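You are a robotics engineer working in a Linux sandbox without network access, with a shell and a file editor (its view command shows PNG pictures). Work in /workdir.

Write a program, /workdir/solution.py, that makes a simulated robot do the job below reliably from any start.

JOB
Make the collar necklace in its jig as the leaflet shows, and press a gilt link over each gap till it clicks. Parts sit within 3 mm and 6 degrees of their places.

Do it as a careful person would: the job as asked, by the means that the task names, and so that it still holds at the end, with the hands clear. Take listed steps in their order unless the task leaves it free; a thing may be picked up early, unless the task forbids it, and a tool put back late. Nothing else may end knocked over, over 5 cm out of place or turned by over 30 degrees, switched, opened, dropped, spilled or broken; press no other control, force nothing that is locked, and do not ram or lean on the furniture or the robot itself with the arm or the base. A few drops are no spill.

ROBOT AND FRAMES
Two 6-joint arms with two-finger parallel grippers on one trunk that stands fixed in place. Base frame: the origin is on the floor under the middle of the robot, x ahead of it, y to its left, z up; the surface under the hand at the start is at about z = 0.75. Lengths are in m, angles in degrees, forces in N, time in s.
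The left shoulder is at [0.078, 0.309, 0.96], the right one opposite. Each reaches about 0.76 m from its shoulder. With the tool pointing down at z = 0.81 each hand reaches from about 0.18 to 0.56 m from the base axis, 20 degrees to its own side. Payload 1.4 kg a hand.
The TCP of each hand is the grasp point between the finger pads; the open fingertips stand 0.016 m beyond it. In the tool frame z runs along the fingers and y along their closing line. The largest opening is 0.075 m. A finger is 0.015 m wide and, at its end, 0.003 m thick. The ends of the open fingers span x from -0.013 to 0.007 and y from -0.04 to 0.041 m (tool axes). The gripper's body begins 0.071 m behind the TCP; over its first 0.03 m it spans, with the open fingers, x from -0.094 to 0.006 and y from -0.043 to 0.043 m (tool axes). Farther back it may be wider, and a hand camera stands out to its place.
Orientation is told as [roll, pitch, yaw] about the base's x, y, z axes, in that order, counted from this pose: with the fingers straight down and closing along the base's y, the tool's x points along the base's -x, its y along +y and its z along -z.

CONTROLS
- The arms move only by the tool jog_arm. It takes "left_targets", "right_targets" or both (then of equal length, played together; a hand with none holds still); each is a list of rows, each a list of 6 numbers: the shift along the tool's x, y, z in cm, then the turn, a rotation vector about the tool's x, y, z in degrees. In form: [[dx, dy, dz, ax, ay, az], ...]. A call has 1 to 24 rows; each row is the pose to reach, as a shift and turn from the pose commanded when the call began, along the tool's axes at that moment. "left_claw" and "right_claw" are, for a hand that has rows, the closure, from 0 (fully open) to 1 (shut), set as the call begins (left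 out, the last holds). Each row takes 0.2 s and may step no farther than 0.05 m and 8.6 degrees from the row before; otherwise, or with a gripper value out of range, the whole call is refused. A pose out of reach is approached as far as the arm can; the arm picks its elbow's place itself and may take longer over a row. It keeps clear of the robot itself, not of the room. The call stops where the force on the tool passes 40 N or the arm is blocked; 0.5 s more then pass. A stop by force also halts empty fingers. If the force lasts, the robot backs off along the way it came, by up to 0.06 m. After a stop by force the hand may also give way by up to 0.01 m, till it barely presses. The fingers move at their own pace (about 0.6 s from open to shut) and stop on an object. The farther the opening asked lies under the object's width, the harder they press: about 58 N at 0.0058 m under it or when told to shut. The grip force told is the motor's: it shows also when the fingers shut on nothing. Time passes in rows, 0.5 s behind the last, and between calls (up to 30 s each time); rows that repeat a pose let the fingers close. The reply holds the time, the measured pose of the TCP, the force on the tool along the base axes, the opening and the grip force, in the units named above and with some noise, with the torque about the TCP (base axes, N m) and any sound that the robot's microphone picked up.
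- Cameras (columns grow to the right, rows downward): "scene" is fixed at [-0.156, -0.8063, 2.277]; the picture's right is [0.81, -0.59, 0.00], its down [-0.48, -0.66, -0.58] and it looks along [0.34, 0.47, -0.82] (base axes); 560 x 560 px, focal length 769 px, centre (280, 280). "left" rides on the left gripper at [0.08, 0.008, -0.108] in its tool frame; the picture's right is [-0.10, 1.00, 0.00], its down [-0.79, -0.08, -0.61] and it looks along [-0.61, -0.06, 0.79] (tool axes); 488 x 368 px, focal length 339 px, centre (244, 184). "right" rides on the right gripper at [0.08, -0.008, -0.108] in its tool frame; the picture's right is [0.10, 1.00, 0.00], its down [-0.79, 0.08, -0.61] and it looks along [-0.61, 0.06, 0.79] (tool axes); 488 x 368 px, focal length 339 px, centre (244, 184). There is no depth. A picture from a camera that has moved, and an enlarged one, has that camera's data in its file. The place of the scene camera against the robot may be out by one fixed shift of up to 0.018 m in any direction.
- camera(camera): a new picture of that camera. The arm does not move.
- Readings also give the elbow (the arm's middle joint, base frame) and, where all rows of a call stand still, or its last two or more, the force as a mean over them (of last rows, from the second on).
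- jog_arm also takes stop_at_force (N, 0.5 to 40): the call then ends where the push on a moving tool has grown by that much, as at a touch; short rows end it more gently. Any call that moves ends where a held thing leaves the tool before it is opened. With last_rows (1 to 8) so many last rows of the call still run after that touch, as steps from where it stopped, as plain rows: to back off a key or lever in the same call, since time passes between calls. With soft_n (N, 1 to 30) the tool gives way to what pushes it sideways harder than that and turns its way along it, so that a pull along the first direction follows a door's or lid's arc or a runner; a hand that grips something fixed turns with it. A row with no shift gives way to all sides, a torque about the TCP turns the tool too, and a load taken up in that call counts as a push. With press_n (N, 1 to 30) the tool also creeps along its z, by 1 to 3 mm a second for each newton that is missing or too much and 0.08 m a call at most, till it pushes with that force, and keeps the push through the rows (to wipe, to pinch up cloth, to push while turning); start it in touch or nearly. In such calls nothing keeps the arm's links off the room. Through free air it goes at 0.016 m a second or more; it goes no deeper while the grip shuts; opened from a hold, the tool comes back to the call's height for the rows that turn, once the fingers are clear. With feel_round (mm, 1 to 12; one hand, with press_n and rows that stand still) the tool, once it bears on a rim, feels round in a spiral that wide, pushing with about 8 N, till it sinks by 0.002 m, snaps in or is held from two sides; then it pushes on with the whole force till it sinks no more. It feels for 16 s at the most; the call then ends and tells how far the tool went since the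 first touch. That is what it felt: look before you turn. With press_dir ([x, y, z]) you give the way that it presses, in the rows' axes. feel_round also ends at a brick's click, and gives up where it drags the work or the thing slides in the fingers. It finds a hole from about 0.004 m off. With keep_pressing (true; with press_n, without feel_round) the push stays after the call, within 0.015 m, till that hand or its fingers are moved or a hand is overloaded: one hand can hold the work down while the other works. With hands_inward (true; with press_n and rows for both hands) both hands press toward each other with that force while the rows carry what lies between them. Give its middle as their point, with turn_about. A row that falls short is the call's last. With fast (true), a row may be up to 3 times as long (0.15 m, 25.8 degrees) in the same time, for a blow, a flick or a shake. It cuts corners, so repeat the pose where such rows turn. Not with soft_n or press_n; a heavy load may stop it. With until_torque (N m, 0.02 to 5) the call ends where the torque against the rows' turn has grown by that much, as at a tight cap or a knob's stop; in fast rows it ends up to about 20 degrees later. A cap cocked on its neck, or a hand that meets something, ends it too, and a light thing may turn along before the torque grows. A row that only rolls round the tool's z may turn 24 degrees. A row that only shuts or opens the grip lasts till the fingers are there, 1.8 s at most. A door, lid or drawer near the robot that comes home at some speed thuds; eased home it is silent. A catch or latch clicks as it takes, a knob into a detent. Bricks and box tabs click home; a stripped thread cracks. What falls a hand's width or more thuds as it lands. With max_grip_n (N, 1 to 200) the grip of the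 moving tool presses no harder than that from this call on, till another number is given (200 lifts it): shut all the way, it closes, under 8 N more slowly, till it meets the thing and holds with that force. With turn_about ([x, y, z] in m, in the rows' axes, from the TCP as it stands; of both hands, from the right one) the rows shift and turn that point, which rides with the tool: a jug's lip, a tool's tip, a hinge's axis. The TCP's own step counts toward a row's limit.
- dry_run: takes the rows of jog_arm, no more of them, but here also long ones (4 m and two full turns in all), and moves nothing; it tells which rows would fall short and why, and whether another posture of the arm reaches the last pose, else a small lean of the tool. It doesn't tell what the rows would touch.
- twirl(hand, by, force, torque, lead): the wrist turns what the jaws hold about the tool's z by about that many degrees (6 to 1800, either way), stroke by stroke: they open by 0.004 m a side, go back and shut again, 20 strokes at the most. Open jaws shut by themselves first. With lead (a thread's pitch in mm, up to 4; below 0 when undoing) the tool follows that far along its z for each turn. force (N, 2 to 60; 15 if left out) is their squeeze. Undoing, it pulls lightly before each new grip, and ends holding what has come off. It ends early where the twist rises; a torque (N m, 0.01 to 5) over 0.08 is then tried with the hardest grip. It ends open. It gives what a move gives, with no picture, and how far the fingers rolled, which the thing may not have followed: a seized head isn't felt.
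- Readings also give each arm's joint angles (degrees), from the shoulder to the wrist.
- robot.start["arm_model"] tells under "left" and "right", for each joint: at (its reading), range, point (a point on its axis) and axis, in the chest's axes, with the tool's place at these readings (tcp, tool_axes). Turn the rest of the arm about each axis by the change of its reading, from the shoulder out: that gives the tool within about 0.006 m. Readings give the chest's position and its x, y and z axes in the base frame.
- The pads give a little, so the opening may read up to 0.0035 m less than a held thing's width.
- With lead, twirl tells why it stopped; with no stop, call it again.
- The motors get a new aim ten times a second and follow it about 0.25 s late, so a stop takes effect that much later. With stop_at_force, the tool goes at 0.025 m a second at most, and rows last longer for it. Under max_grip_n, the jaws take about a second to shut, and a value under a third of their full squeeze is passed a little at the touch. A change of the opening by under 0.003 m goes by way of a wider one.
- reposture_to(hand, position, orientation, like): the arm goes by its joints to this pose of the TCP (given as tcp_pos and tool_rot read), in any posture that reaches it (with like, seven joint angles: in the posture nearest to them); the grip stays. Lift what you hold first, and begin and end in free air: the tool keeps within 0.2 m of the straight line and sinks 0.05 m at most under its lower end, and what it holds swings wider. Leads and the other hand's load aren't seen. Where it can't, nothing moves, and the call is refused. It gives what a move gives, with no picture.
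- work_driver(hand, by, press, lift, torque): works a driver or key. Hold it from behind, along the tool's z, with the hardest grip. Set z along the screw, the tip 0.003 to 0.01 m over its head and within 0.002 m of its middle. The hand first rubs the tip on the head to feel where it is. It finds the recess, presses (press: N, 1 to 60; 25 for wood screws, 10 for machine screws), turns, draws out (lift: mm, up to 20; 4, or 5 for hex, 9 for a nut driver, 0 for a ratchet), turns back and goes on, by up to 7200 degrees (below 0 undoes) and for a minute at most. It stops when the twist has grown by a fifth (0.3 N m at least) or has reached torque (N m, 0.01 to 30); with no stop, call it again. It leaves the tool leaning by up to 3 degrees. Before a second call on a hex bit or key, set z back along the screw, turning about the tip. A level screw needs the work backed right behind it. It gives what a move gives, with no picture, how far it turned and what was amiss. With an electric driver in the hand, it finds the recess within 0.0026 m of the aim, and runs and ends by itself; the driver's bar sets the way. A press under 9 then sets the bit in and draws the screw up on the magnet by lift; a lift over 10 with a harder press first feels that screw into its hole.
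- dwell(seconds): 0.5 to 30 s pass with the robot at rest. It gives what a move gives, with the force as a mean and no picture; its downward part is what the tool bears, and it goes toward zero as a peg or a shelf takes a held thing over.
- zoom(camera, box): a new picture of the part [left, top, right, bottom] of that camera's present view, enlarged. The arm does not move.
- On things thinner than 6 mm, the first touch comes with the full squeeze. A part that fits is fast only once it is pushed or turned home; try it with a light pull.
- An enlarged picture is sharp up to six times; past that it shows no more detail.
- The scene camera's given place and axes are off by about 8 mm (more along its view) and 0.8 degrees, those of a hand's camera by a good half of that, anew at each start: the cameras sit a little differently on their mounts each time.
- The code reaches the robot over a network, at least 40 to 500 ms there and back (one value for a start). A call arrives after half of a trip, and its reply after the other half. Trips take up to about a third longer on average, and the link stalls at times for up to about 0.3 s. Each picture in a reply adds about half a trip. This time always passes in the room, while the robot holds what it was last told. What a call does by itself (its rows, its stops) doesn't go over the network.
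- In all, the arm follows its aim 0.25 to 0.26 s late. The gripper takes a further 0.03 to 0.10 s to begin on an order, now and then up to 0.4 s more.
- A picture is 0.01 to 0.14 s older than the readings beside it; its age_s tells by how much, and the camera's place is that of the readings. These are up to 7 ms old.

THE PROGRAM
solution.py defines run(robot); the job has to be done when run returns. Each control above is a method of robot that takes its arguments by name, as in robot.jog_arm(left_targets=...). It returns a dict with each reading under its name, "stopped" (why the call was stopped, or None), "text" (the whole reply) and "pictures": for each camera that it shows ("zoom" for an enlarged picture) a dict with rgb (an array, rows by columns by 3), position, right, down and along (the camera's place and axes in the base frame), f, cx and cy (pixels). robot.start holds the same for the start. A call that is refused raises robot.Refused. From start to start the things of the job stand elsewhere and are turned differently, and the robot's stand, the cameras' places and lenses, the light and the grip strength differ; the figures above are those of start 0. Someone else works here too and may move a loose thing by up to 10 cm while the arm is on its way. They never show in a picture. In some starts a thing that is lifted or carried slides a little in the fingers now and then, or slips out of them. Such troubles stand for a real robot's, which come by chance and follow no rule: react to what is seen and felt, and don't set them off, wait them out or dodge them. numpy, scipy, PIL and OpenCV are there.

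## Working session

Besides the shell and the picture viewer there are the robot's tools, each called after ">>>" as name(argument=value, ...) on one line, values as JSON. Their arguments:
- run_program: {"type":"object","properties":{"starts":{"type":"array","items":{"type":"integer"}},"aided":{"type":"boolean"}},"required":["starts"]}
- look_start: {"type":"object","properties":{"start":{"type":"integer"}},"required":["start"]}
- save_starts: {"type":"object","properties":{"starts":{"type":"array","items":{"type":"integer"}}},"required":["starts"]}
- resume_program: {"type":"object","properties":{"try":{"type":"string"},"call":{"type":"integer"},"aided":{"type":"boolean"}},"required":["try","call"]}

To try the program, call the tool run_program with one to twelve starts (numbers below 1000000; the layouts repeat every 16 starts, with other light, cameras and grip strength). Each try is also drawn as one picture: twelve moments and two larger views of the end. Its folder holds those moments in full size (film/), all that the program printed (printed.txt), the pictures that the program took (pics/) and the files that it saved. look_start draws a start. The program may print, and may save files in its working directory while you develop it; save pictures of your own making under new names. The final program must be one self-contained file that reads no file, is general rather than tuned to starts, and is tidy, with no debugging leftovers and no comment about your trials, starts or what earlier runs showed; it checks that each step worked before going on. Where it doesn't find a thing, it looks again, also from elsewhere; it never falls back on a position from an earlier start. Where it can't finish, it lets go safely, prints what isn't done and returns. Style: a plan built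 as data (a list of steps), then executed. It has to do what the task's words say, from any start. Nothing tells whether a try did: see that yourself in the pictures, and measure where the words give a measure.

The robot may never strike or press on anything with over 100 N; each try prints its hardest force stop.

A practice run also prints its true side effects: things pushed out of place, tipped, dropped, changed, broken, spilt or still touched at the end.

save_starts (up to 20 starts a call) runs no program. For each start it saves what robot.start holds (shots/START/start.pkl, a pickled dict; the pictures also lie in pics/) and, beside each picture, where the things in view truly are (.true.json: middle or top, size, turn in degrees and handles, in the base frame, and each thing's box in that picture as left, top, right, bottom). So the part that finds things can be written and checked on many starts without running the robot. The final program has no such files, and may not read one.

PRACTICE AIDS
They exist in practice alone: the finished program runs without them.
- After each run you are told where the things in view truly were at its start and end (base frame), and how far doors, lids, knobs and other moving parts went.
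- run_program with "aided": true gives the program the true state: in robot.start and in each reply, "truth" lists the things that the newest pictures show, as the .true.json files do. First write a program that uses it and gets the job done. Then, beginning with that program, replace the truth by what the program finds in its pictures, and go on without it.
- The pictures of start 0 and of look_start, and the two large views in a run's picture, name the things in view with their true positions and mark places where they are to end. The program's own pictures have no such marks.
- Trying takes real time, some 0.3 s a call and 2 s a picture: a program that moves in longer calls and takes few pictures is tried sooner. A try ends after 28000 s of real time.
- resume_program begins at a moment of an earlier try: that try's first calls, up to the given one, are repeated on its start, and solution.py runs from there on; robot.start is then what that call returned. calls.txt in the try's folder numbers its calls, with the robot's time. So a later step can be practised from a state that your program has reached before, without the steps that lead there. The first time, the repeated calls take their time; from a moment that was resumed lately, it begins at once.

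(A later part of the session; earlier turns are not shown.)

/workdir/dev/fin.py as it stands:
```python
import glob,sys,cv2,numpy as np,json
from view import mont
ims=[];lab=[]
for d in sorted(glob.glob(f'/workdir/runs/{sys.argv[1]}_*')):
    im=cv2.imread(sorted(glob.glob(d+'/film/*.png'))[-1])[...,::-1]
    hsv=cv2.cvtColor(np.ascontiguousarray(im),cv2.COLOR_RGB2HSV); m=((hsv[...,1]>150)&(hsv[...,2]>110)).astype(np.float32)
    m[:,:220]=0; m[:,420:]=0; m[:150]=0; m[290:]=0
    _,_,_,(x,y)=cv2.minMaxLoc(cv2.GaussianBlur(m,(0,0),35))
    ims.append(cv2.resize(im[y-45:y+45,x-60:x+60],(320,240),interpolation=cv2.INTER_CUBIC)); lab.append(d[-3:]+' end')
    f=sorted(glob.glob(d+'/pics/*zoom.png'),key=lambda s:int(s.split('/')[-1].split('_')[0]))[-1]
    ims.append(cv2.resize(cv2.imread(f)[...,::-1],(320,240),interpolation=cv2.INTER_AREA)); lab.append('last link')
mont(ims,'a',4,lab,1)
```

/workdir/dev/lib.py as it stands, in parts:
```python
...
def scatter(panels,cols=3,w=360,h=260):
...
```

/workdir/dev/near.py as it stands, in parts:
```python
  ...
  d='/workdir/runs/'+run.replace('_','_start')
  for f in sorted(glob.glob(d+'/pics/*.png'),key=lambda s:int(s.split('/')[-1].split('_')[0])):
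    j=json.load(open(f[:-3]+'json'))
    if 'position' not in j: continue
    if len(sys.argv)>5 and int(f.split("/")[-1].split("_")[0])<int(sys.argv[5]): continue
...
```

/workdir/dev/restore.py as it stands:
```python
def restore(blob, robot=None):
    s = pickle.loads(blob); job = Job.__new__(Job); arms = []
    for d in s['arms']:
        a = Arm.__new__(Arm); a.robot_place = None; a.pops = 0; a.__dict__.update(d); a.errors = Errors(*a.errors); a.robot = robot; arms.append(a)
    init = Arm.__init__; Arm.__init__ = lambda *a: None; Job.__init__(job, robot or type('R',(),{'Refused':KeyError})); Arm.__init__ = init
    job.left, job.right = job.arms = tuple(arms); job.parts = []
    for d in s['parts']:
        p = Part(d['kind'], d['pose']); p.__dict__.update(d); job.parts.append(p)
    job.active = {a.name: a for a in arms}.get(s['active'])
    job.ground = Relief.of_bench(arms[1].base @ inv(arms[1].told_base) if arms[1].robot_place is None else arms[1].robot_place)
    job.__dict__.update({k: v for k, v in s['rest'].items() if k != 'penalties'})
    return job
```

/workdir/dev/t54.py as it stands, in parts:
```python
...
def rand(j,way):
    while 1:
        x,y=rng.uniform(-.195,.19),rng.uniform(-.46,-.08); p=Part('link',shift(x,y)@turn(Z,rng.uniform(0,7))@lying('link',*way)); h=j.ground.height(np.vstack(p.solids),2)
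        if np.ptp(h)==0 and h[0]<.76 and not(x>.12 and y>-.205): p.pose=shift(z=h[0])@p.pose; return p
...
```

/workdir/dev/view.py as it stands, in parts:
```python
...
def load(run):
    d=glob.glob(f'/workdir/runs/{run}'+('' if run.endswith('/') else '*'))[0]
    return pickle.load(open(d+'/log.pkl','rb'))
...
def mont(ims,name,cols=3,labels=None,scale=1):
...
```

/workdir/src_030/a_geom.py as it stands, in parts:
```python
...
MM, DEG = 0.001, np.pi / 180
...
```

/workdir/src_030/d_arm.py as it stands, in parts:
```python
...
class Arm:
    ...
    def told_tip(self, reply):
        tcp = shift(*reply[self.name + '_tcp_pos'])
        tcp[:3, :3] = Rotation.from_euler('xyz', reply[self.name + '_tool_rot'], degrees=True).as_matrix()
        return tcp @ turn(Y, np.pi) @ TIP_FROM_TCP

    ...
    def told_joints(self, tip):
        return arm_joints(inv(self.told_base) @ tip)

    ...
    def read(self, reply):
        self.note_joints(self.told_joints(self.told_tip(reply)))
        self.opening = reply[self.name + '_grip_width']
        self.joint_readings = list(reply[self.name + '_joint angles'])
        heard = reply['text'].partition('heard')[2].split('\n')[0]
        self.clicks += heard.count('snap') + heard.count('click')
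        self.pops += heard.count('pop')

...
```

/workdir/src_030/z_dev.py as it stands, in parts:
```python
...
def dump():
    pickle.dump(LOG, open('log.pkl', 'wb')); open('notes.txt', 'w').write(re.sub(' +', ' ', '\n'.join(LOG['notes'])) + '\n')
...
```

View /workdir/pics/a.png

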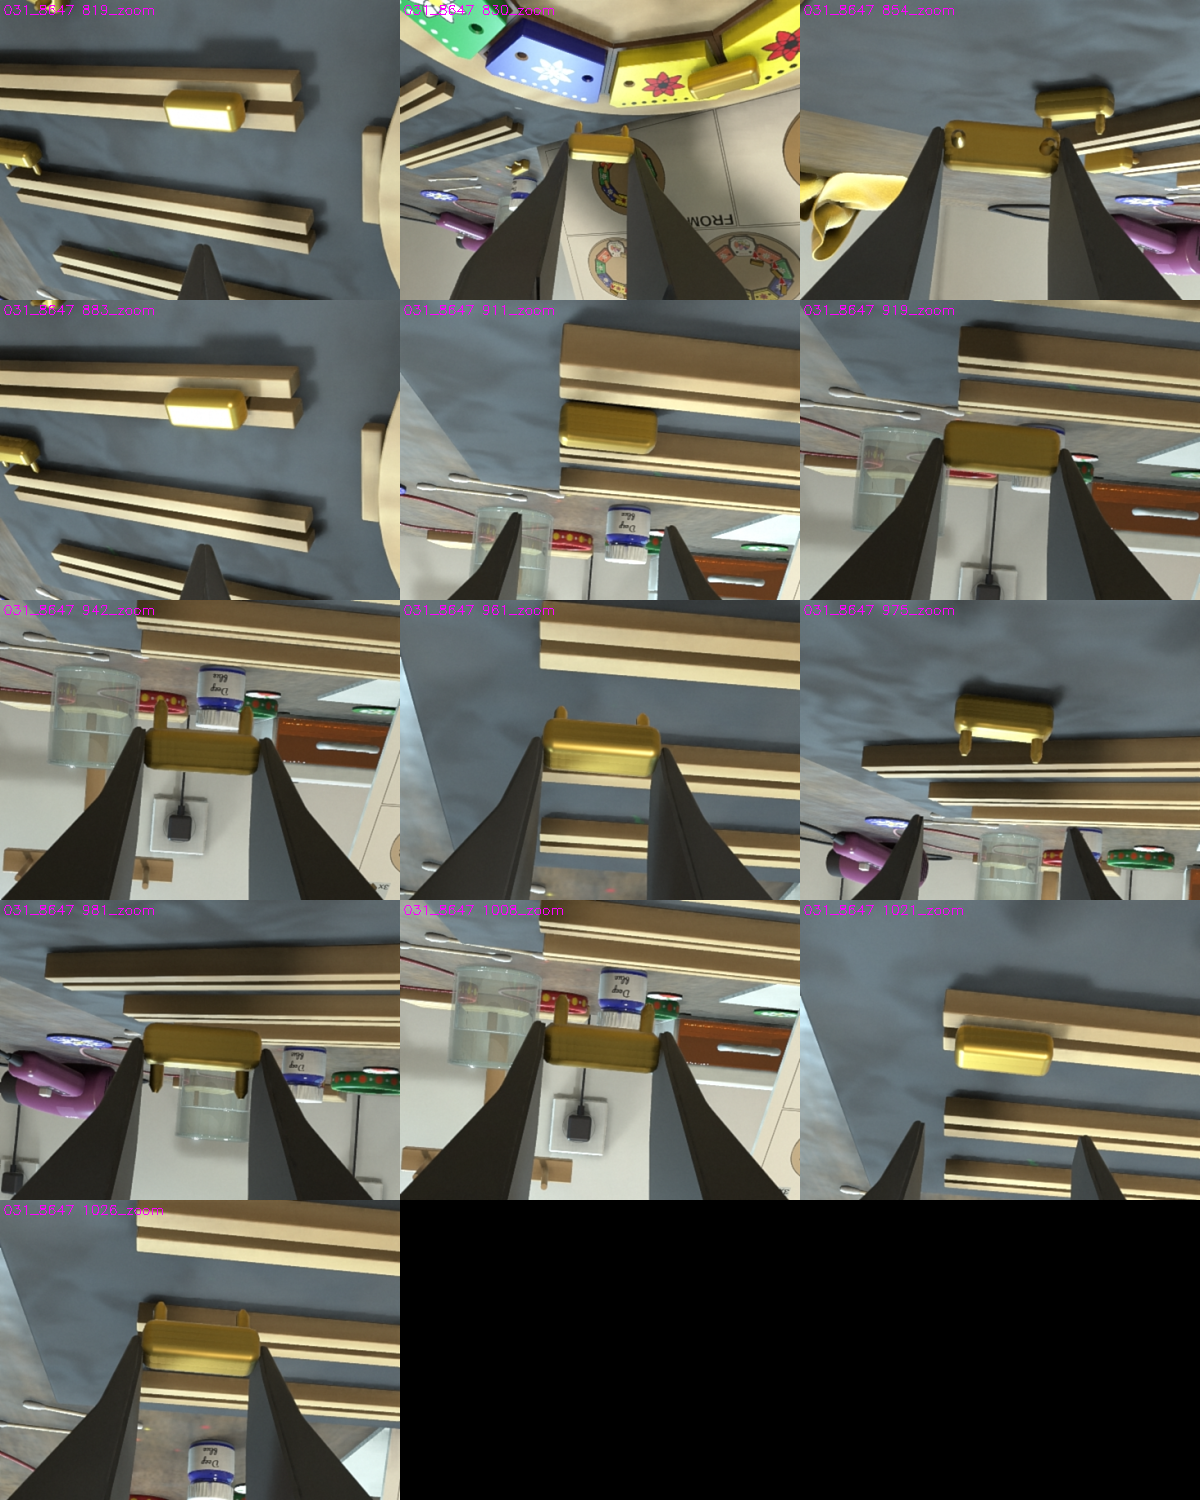

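View /workdir/runs/031_start8647/film.png

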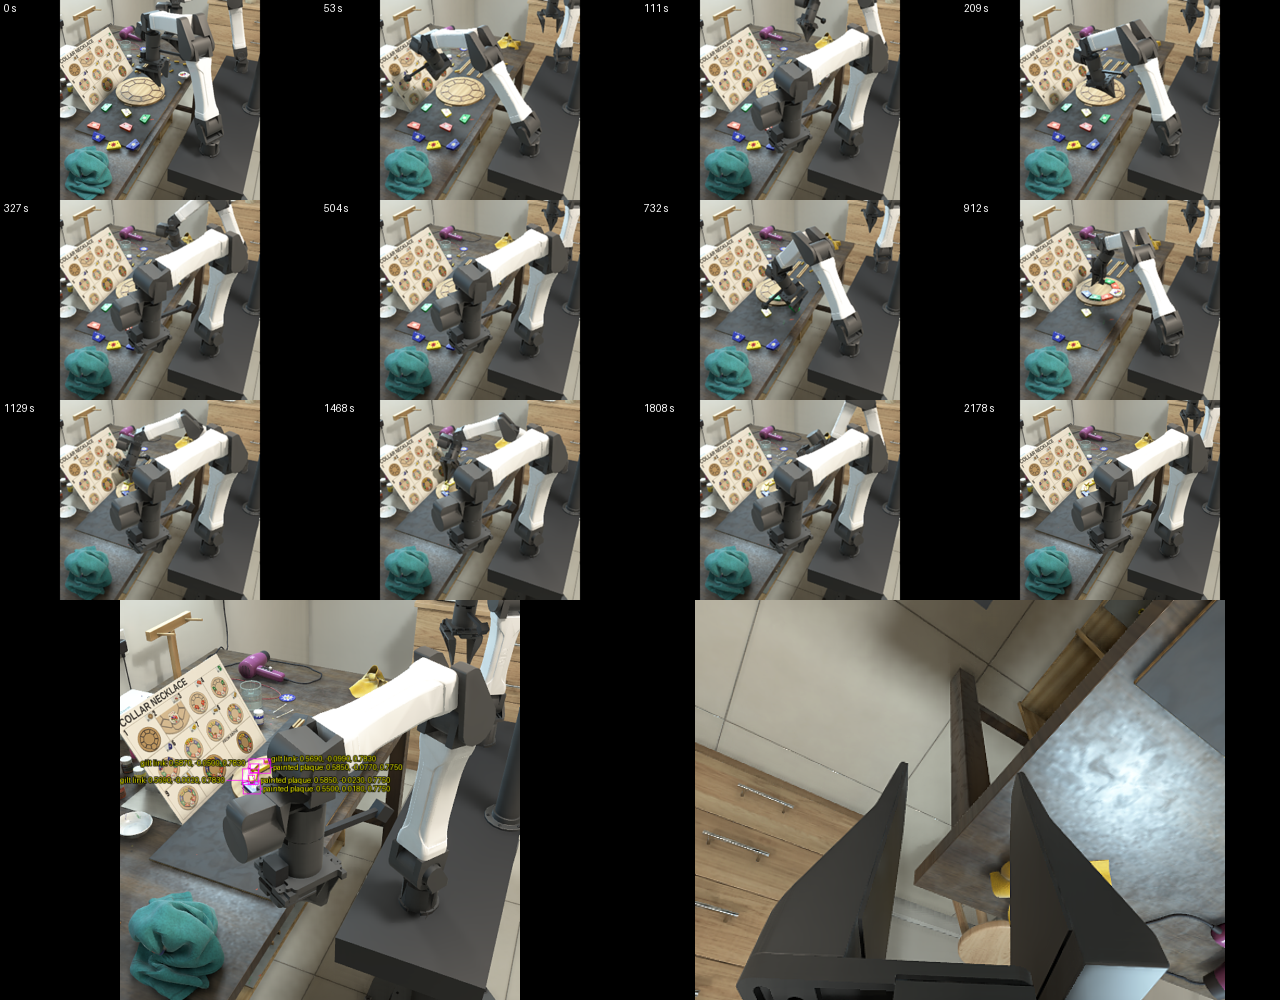

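```bash
cd /workdir/dev && cat > rect.py <<'E'
import glob,sys,cv2,numpy as np,json
from view import mont
ims=[];lab=[]
P=np.array([float(x) for x in sys.argv[2].split(',')]); N=int(sys.argv[3])
g=np.arange(.11,-.11,-.001); W=P+np.dstack([*np.meshgrid(g,g,indexing='ij'),np.zeros((len(g),)*2)])
for run in sys.argv[1].split(','):
  d='/workdir/runs/'+run.replace('_','_start'); C=[]
  for f in sorted(glob.glob(d+'/pics/*.png'),key=lambda s:int(s.split('/')[-1].split('_')[0])):
    j=json.load(open(f[:-3]+'json'))
    if 'position' not in j or 'scene' in f: continue
    c=(W-j['position'])@np.array([j['right'],j['down'],j['along']]).T
    if c[110,110,2]<.05: continue
    u=np.float32(c[...,:2]/c[...,2:].clip(.01)*j['f']+[j['cx'],j['cy']]); im=cv2.imread(f)[...,::-1]
    ok=((u>0)&(u<im.shape[1::-1])).all(2)[80:140,70:150].mean(); v=j['position']-P; dist=np.linalg.norm(v)
    if ok>.45 and dist<.5: C.append((int(f.split('/')[-1].split('_')[0]),dist,v[2]/dist*ok,cv2.remap(np.ascontiguousarray(im),u[...,0],u[...,1],1)))
  k=min((c for c in C if c[0]>400),key=lambda c:c[1])[0]
  after=sorted(sorted([c for c in C if c[0]>k+8],key=lambda c:-c[2])[:N-1],key=lambda c:c[0])
  row=[[c for c in C if abs(c[0]-k)<9][0]]+after
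  for i in range(N): ims.append(row[i][3] if i<len(row) else np.zeros_like(row[0][3])); lab.append(f'{run} {row[i][0]}' if i<len(row) else '')
mont(ims,'a',N,lab,1)
E
python3 rect.py 031_8647,031_215,028_55,021_39 0.68,-0.42,0.752 5
```

```text
(no output)
```

View /workdir/pics/a.png

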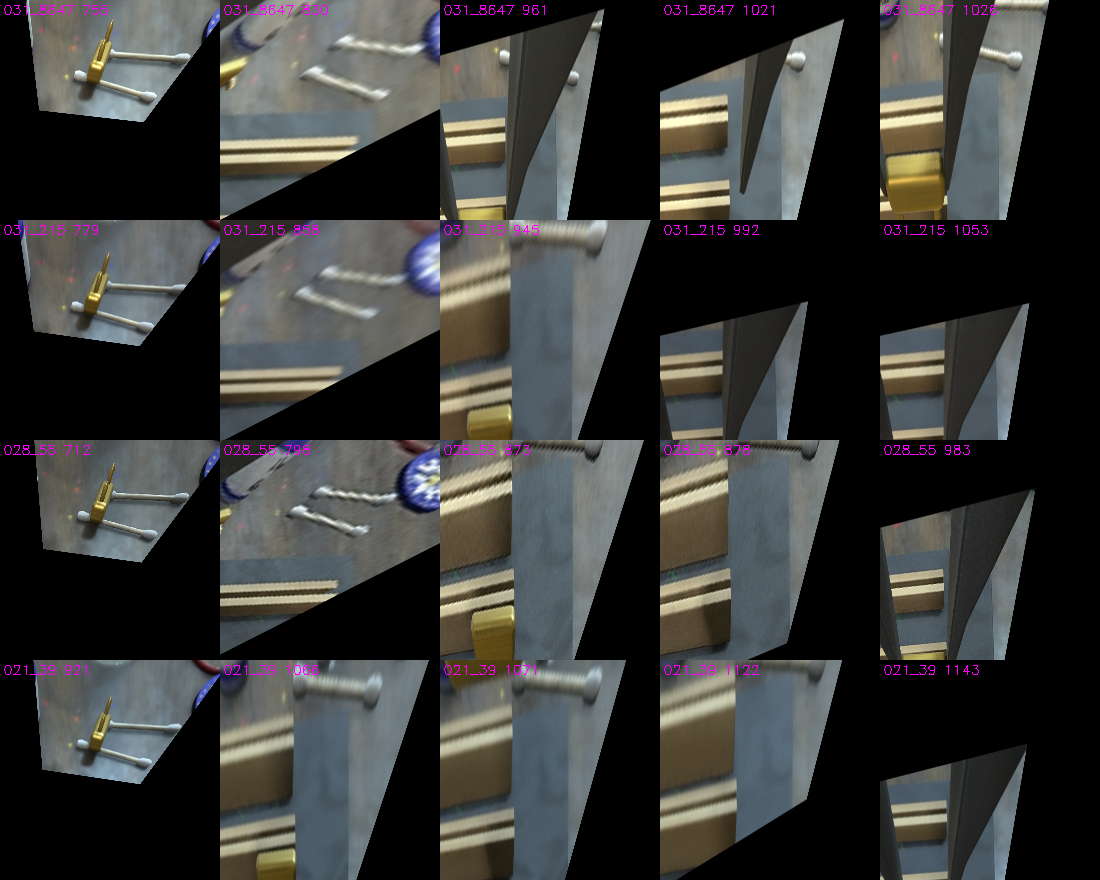

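```bash
cd /workdir/dev && cat > t93.py <<'E'
exec(open('/workdir/dev/lib.py').read())
import re
R=[]
for d in sorted(glob.glob('../runs/02[689]_*')):
    L=load(d.split('/')[-1]+'/'); job=restore(L['states'][1][2]); C=L['calls']
    for i,(n,k,r) in enumerate(C):
        if 'max_grip_n' in k:
            h='left' if 'left_targets' in k else 'right'; a=getattr(job,h)
            j=i
            while C[j][0]!='zoom': j-=1
            tips=[a.told_tip(C[m][2]) for m in [j-1,*range(j+1,i+2)]]; q=a.told_joints(tips[-2])
            rad=np.array([np.cos(q[0]),np.sin(q[0]),0]); P=np.array([t[:3,3] for t in tips]); P=(P-P[-3])/MM
            R.append(dict(run=d[8:],i=i,q=q/DEG,P=np.c_[P@rad,P[:,2]],n=i-j-1,F=[C[m][2][h+'_wrist_force'] for m in range(j+1,i+1)]))
pickle.dump(R,open('/tmp/R.pkl','wb'))
A=np.array([[r['q'][2],*r['P'][-2],r['n'],r['P'][1:-1,1].min(),r['P'][-1,0]] for r in R])
scatter([('elbow,dr grip',[A[:,[0,1]]]),('elbow,dz grip',[A[:,[0,2]]]),('elbow,n',[A[:,[0,3]]+np.random.rand(len(A),2)*.5]),('elbow,minz',[A[:,[0,4]]]),('elbow,dr lift',[A[:,[0,5]]])])
for r in R:
    if r['q'][2]<45: print(r['run'],r['i'],r['q'].round(),r['P'].round(1).tolist())
E
python3 t93.py | cut -c1-260
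```

```text
026_start149 459 [ 21.  71.  40.  46. -28. -42.] [[-1.8, 32.3], [-0.7, 11.6], [0.0, 0.0], [-0.1, -0.8], [-0.6, 29.8]]
028_start50 449 [56. 68. 44. 44.  3. 10.] [[-1.1, 36.4], [0.5, 13.8], [0.9, 1.9], [0.0, 0.0], [-2.4, -2.7], [-1.5, 28.6]]
028_start51 798 [  3.  75.  38.  31. -19. -20.] [[-1.4, 35.5], [-0.8, 11.9], [-0.3, 3.3], [0.0, 0.0], [-0.2, -0.5], [-1.8, 29.7]]
028_start66 441 [55. 69. 43. 44.  3. 10.] [[-1.6, 34.2], [-1.3, 12.6], [0.0, 0.0], [0.6, 0.8], [-1.9, 30.3]]
028_start82 438 [55. 69. 42. 44.  3. 10.] [[-0.4, 35.9], [-0.2, 13.8], [0.3, 1.5], [-2.1, -0.3], [-2.1, -0.6], [0.5, -0.1], [0.0, 0.0], [0.9, 3.5], [-2.2, 28.3]]
029_start51 718 [  4.  75.  37.  32. -19. -20.] [[-0.2, 35.7], [-0.6, 9.2], [0.0, 0.0], [-0.3, 1.1], [0.7, 31.4]]
029_start67 725 [  3.  75.  39.  31. -19. -21.] [[2.2, 34.6], [0.8, 12.5], [0.4, 1.7], [0.0, 0.0], [0.8, 0.5], [-0.8, 31.2]]
029_start72 224 [ 6. 72. 37. 71.  2. 89.] [[1.6, 35.0], [0.3, 13.5], [0.0, 0.0], [1.4, 1.2], [-2.3, 29.4]]
029_start75 590 [20. 70. 40. 67.  3. 40.] [[2.0, 35.8], [-0.9, 10.0], [2.0, 4.1], [0.2, 2.1], [0.0, 0.0], [-2.0, -1.1], [-2.0, 30.6]]
029_start75 634 [16. 72. 43. 32. 24. 30.] [[1.1, 36.7], [-0.5, 9.6], [0.2, 2.7], [-2.8, -1.3], [-1.6, -0.0], [-0.6, -0.5], [0.0, 0.0], [1.0, 2.2], [-0.4, 28.8]]
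```

View /workdir/pics/a.png

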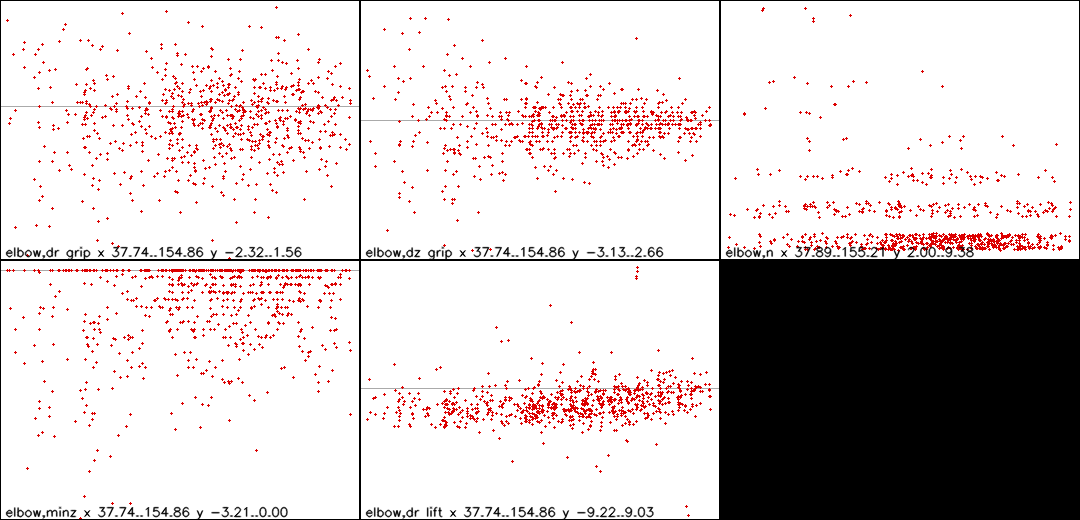

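```bash
cd /workdir; cmp solution.py solution_030.py && echo same; wc -l solution.py; ls runs | tail -30; cd dev; python3 fin.py 031
```

```text
same
1834 solution.py
029_start72
029_start73
029_start74
029_start75
029_start78
029_start82
030_start200
030_start201
030_start202
030_start203
030_start204
030_start205
030_start206
030_start207
030_start208
030_start209
030_start210
030_start211
031_start1346
031_start212
031_start213
031_start214
031_start215
031_start2771
031_start3908
031_start4553
031_start5179
031_start6014
031_start7221
031_start8647
```

```bash
cd /workdir; cat src/d_arm.py
```

```text
# ------------------------------------------------------------------------------------------ an arm

# How an arm truly stands: its base in the work frame, errors of its joint readings, its give under
# its own weight, and the turn of its camera about the tip.
Errors = namedtuple('Errors', 'base joints sag camera')
ERROR_DOUBT = Errors(spread((300, 300, 12), (1, 1, 10)), np.r_[0.01, [2.5] * 5] * DEG,
                     np.array([0.1, 0.3, 0.3, 0.3, 0.3]) * DEG, np.full(3, 0.5 * DEG))
FRICTION = np.array([0.1, 0.32, 0.12, 0.18, 0.16, 0.18]) * DEG  # how far the joints stop short of their aim
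STIFFNESS = np.array([80, 80, 80, 10, 10, 10])  # of the joints, in N m a radian
BACKLASH = 0.13 * DEG  # of the first joint
ANCHOR = np.array([0.4, 0.3, 0.96])  # where the left hand's place is read truly when it points down


class Arm:
    """Moves one arm by poses in the work frame and takes its camera's pictures."""

    def __init__(self, robot, name, side):
        self.robot, self.name, self.side = robot, name, side
        self.told_base = shift(0.06, 0.3 * side, 0.96)
        self.errors = Errors(*(np.zeros_like(doubt) for doubt in ERROR_DOUBT))
        self.robot_place = None
        self.sightings = []  # of the jig: the posture, the jig's pose in the camera and how firm that is
        self.balance = np.ones(3)
        self.slack = 0.0
        self.clicks = self.pops = 0  # how often a link was heard to go home, and to come out again
        self.joints = self.aim = self.told_joints(self.told_tip(robot.start))
        self.read(robot.start)
        self.whole_view = robot.start['pictures'][name]
        self.mount = self.told_mount = inv(self.told_tip(robot.start)) @ self.told_camera(self.whole_view)

    # -- readings

    def told_tip(self, reply):
        tcp = shift(*reply[self.name + '_tcp_pos'])
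        tcp[:3, :3] = Rotation.from_euler('xyz', reply[self.name + '_tool_rot'], degrees=True).as_matrix()
        return tcp @ turn(Y, np.pi) @ TIP_FROM_TCP

    @staticmethod
    def told_camera(picture):
        pose = shift(*picture['position'])
        pose[:3, :3] = Rotation.from_matrix(np.c_[picture['right'], picture['down'], picture['along']]).as_matrix()
        return pose

    def told_joints(self, tip):
        return arm_joints(inv(self.told_base) @ tip)

    def note_joints(self, joints):
        self.slack = np.clip(self.slack + joints[0] - self.joints[0], -BACKLASH, BACKLASH)
        self.joints = joints

    def read(self, reply):
        self.note_joints(self.told_joints(self.told_tip(reply)))
        self.opening = reply[self.name + '_grip_width']
        self.joint_readings = list(reply[self.name + '_joint angles'])
        heard = reply['text'].partition('heard')[2].split('\n')[0]
        self.clicks += heard.count('snap') + heard.count('click')
        self.pops += heard.count('pop')

    # -- the calibrated model

    @property
    def base(self):
        return nudged(self.told_base, self.errors.base)

    @property
    def posture(self):
        """The joint readings without the backlash."""
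        return self.joints - np.eye(6)[0] * self.slack

    @property
    def tip(self):
        return self.tip_at(self.posture)

    @property
    def camera_mount(self):
        return nudged(np.eye(4), np.r_[0, 0, 0, self.errors.camera]) @ self.mount

    @property
    def anchor(self):
        """Where in the work frame the hand is when it is at the place at which its reading is true."""
        posture = self.told_joints(shift(*ANCHOR * [1, self.side, 1]) @ turn(Y, np.pi) @ TIP_FROM_TCP)
        return (self.tip_at(posture) @ inv(TIP_FROM_TCP))[:2, 3]

    def sag_at(self, joints):
        return np.insert(self.errors.sag * gravity_torques(joints), 0, 0, axis=-1)

    def tip_at(self, joints):
        return self.base @ arm_frames(joints + self.errors.joints + self.sag_at(joints))[-1]

    def joints_for(self, tips):
        joints = arm_joints(inv(self.base) @ tips, JOINT_LOW[2] + self.errors.joints[2]) - self.errors.joints
        return joints - self.sag_at(joints)

    def ease(self, tips):
        """How far the joints, as read and in truth, stay from their limits; below zero a pose is out of reach."""
        joints = arm_joints(inv(self.base) @ tips)[None] - self.errors.joints
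        if self.robot_place is not None:
            joints = np.array([joints[0], arm_joints(inv(self.robot_place @ self.told_base) @ tips)])
        margins = np.minimum(joints - JOINT_LOW, JOINT_HIGH - joints).min(-1)
        inward = INWARD_SWING + self.side * joints[..., 0]
        bent = 2 * DEG + 0.35 * (joints[..., 2] - JOINT_LOW[2])
        return np.min([margins, inward, bent], axis=(0, 1))

    def trunk_gap(self, tips, opening):
        """How far the hand is from where the robot will not let it go."""
        hand = carried(self.told_base @ arm_frames(self.joints_for(tips))[-1], hand_points(opening))
        from_beam = norm((abs(hand - BEAM_MIDDLE) - BEAM_SIZE / 2).clip(0), axis=-1) - 0.012
        from_shoulder = norm(hand[..., :2] - self.told_base[:2, 3], axis=-1) - 0.045
        return np.minimum(from_beam, from_shoulder).min(-1)

    def body_gap(self, relief, tips, opening):
        """How far the arm is from the things on the table, or the hand from the trunk."""
        forearm = carried(self.base, arm_points(arm_joints(inv(self.base) @ tips)))
        return np.minimum(self.trunk_gap(tips, opening), relief.gap(forearm, 4).min(-1))

    def lifted(self, tip, lift):
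        """A pose shifted by the vector lift, and on ahead if that brings the hand too near the trunk."""
        tip = shift(*lift) @ tip
        return shift(max(8 * MM - self.trunk_gap(tip, max(self.opening, 0.04)), 0)) @ tip

    def note_sighting(self, shot, fit):
        """Keeps a fit of the jig for the calibration, if it is a good one; tells whether it is."""
        good = fit.matched > max(50, 0.5 * fit.in_sight)
        if good:
            self.sightings.append((shot.posture, inv(shot.pose) @ fit.pose, fit.stiffness))
        return good

    def calibrate(self):
        """Fits the arm's errors to its sightings, discounting those that disagree with the rest."""
        postures, seen, firmness = (np.array(column) for column in zip(*self.sightings))
        doubt = np.concatenate(ERROR_DOUBT)
        weights = np.linalg.cholesky(inv(inv(firmness) + np.diag(spread(0.3, 0.06) ** 2)))

        def misfits(scaled):
            self.errors = Errors(*np.split(scaled * doubt, np.cumsum([len(d) for d in ERROR_DOUBT])[:-1]))
            misses = motion_between(JIG, self.tip_at(postures) @ self.camera_mount @ seen)
            return np.einsum('si,sij->sj', misses, weights)

        best, trust = np.concatenate(self.errors) / doubt, 1
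        for _ in range(5):
            best = least_squares(lambda scaled: np.append(trust * misfits(scaled), scaled), best, max_nfev=10).x
            sizes = norm(misfits(best), axis=1, keepdims=True)
            trust = 1 / (1 + (sizes / max(2 * np.median(sizes), 3)) ** 2)

    # -- motion

    def play(self, postures, opening=None, **options):
        """Runs through a list of postures; tells whether the robot let it run to the end."""
        if opening is not None:
            options[self.name + '_claw'] = float(np.clip(1 - opening / WIDEST, 0, 1))
        for first in range(0, len(postures), 24):
            chunk = np.array([self.aim, *postures[first:first + 24]])
            tcps = arm_frames(chunk)[-1] @ inv(TIP_FROM_TCP)
            rows = motion_between(np.eye(4), inv(tcps[0]) @ tcps[1:]) / spread(10, 1)
            reply = self.robot.jog_arm(**{self.name + '_targets': rows.tolist()}, **options)
            self.read(reply)
            note(reply, self)
            if reply['stopped'] or 'commanded pose is now' in reply['text']:
                self.aim = self.joints
                return False
            self.aim = chunk[-1]
            if 'out of reach' in reply['text'] or abs(self.aim - self.joints).max() > 9 * DEG:
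                self.take_up_aim()
                return False
        return True

    def take_up_aim(self):
        """Makes the arm's present pose its commanded one, which drifts in the course of many relative moves."""
        self.aim = self.joints
        tcp = self.told_base @ arm_frames(self.aim)[-1] @ inv(TIP_FROM_TCP) @ turn(Y, np.pi)
        angles = Rotation.from_matrix(tcp[:3, :3]).as_euler('xyz', degrees=True)
        with contextlib.suppress(self.robot.Refused):
            self.read(self.robot.reposture_to(hand=self.name, position=tcp[:3, 3].tolist(), orientation=angles.tolist(),
                                              like=self.joint_readings))

    def sweep(self, path, pace=1.0, opening=None):
        """Follows a finely divided path of postures, starting and ending gently."""
        tips = arm_frames(path)[-1]
        steps = motion_between(tips[:-1], tips[1:])
        effort = np.maximum(norm(steps[:, :3], axis=1) / 0.044, norm(steps[:, 3:], axis=1) / (7.8 * DEG))
        progress = np.r_[0, np.cumsum(np.maximum(effort, abs(np.diff(path, axis=0)).max(1) / (12 * DEG)))]
        rows = np.arange(int(progress[-1] / pace) + 3)
        marks = np.cumsum(np.minimum(np.minimum(rows, rows[::-1]) + 1, 3))
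        postures = np.array([np.interp(marks / marks[-1] * progress[-1], progress, q) for q in path.T]).T
        if not self.play([*postures, postures[-1]], opening):
            raise Setback(f'the {self.name} arm was stopped on its way')

    def travel(self, goal, relief, opening=None, load=None):
        """Goes to a posture by the smallest detour that clears everything; load: points of a held part."""
        sunk = -hand_gap(relief, self.tip, self.opening, 4)
        if sunk > 0:
            self.rise(min(sunk + 0.01, 0.05))
        part = np.linspace(0, 1, 61)[:, None]
        hump = np.minimum(5 * np.minimum(part, 1 - part), 1)
        openings = {self.opening, self.opening if opening is None else opening}
        best, best_path = -np.inf, None
        for lift, fold in itertools.product((0, 2, 4, 7, 11, 16, 24, 35), (0, 0.8, -0.6)):
            path = self.aim + (goal - self.aim) * part + hump * lift * DEG * np.array([0, -1, fold, 0, 0, 0])
            tips = self.tip_at(path)
            gaps = [self.body_gap(relief, tips, max(openings))] + [hand_gap(relief, tips, o, 4) for o in openings]
            if load is not None:
                gaps.append(relief.gap(carried(tips, load), 4).min(-1))
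            gap = np.min(gaps, axis=0)
            from_ends = [norm(tips[:, :3, 3] - tips[end, :3, 3], axis=1) for end in (0, -1)]
            wanted = np.minimum(gap[0] + 0.1 * from_ends[0], gap[-1] + 0.1 * from_ends[1]).clip(None, 0.018)
            spare = (gap - wanted).min()
            if spare > best:
                best, best_path = spare, path
            if spare > -2 * MM:
                break
        self.sweep(best_path, 1.0 if load is None else 0.8, opening)

    def slide(self, tip, step=5 * MM, opening=None, bias=0.0):
        """Goes straight to a pose, aiming past it by the joints' friction; tells whether it ran freely."""
        start = self.tip
        motion = motion_between(start, tip)
        count = max(2, int(np.ceil(max(norm(motion[:3]) / step, norm(motion[3:]) / (4 * DEG)))))
        postures = self.joints_for(np.array([nudged(start, motion * (k + 1) / count) for k in range(count)]))
        way = ((postures - self.posture) / (0.1 * DEG)).clip(-1, 1)
        postures[:, 0] += way[:, 0] * BACKLASH + (1 - abs(way[:, 0])) * self.slack
        return self.play(postures + way * FRICTION + bias, opening)

    def settle(self, tip, level_mm=0.7, height_mm=1.0, tries=8):
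        """Corrects the hand's place until it is within the tolerances; tells whether it got there."""
        bias = np.zeros(6)
        for attempt in range(tries + 1):
            miss = (tip[:3, 3] - self.tip[:3, 3]) / MM
            if norm(miss[:2]) < level_mm and abs(miss[Z]) < height_mm:
                return True
            if attempt == tries or not self.slide(tip, bias=bias):
                return False
            bias += (0.35 * (self.joints_for(tip) - self.posture)).clip(-0.1 * DEG, 0.1 * DEG)

    def wiggle_down(self, tip, sway):
        """Lowers the hand to a pose while it swings to and fro by the vector sway, and a little across that."""
        part = np.linspace(0, 1, 25)[1:, None]
        swing = np.sin(6 * np.pi * part) * sway + 0.3 * np.cos(6 * np.pi * part) * np.cross(sway, UP)
        offsets = swing * np.interp(part, (0, 0.1, 0.7, 0.95), (0, 1, 1, 0)) + (1 - part) * UP * (self.tip - tip)[Z, 3]
        postures = self.joints_for(shift(*offsets.T) @ tip)
        way = (np.diff(postures, axis=0, prepend=[self.posture]) / (0.1 * DEG)).clip(-1, 1)
        self.play(postures + way * (FRICTION + np.eye(6)[0] * BACKLASH))

    def rise(self, height):
        goal = self.lifted(self.tip, height * UP)
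        if not (self.slide(goal, 6 * MM) or self.slide(goal, 6 * MM)):
            raise Setback(f'the {self.name} hand cannot be lifted')

    def push(self, tip, forces):
        """Aims so far off a pose that the soft arm, held there, pushes with each of the forces in turn."""
        posture = self.joints_for(tip)
        levers = (self.tip_at(posture + MM * np.eye(6)) - self.tip_at(posture))[:, :3, 3] / MM
        self.play(posture + np.array(forces) @ levers.T / STIFFNESS)
        note('push', mm(motion_between(tip, self.tip)))

    def ease_off(self):
        """Takes back a push slowly, so that the arm does not spring up."""
        self.play(self.joints + np.outer(np.linspace(0.92, 0, 9) ** 2, self.aim - self.joints))

    def set_jaws(self, opening, **options):
        self.play([self.joints] * 3, opening, **options)

    # -- pictures

    def shoot(self, point=None, width=0.1):
        """A picture: the whole view, or enlarged to so many metres round a point."""
        if point is None:
            reply, distance = self.robot.camera(camera=self.name), np.inf
        else:
            whole = self.whole_view
            *aside, distance = carried(inv(self.tip @ self.camera_mount), point[None])[0]
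            size, scale = np.array(whole['rgb'].shape[1::-1]), whole['f'] / distance
            half = size / 2 * np.clip(width * scale / size[0], 0.2, 0.95)
            middle = np.clip(np.array(aside) * scale + [whole['cx'], whole['cy']], half, size - half)
            reply = self.robot.zoom(camera=self.name, box=[int(v) for v in np.r_[middle - half, middle + half]])
        picture, = reply['pictures'].values()
        self.note_joints(self.told_joints(self.told_camera(picture) @ inv(self.told_mount)))
        shot = Shot(picture, self.posture, self.tip, self.camera_mount, self.opening, self.balance)
        if self.robot_place is not None:
            beam = carried(self.robot_place, BEAM_COVER)
            seen = carried(inv(shot.pose), beam)
            in_the_way = (abs(seen[:, :2]).max(1) < 4 * seen[:, Z]) & (seen[:, Z] < distance)
            if in_the_way.any():
                shot.blank(beam[in_the_way])
        return shot

    def viewpoints(self, point, relief, distances, slants, rolls=(0,), above=0.3, room=0.02):
        """Free poses that show a point beyond the fingertips, with the direction from it to the camera."""
        bearing, slant, roll, distance = grid(np.arange(-180, 180, 15), slants, rolls, distances)
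        cameras = (shift(*point) @ turn(Z, (bearing + 90) * DEG) @ turn(X, np.pi - slant * DEG)
                   @ turn(Z, roll * DEG) @ shift(z=-distance) @ turn(X, -above))
        tips = cameras @ inv(self.camera_mount)
        tips = tips[self.ease(tips) > 2 * DEG]
        gaps = [self.body_gap(relief, tips, WIDEST)] + [hand_gap(relief, tips, o, 4) for o in (0, WIDEST)]
        tips = tips[np.min(gaps, axis=0) > room]
        return tips, (tips @ self.camera_mount)[:, :3, 3] - point
```

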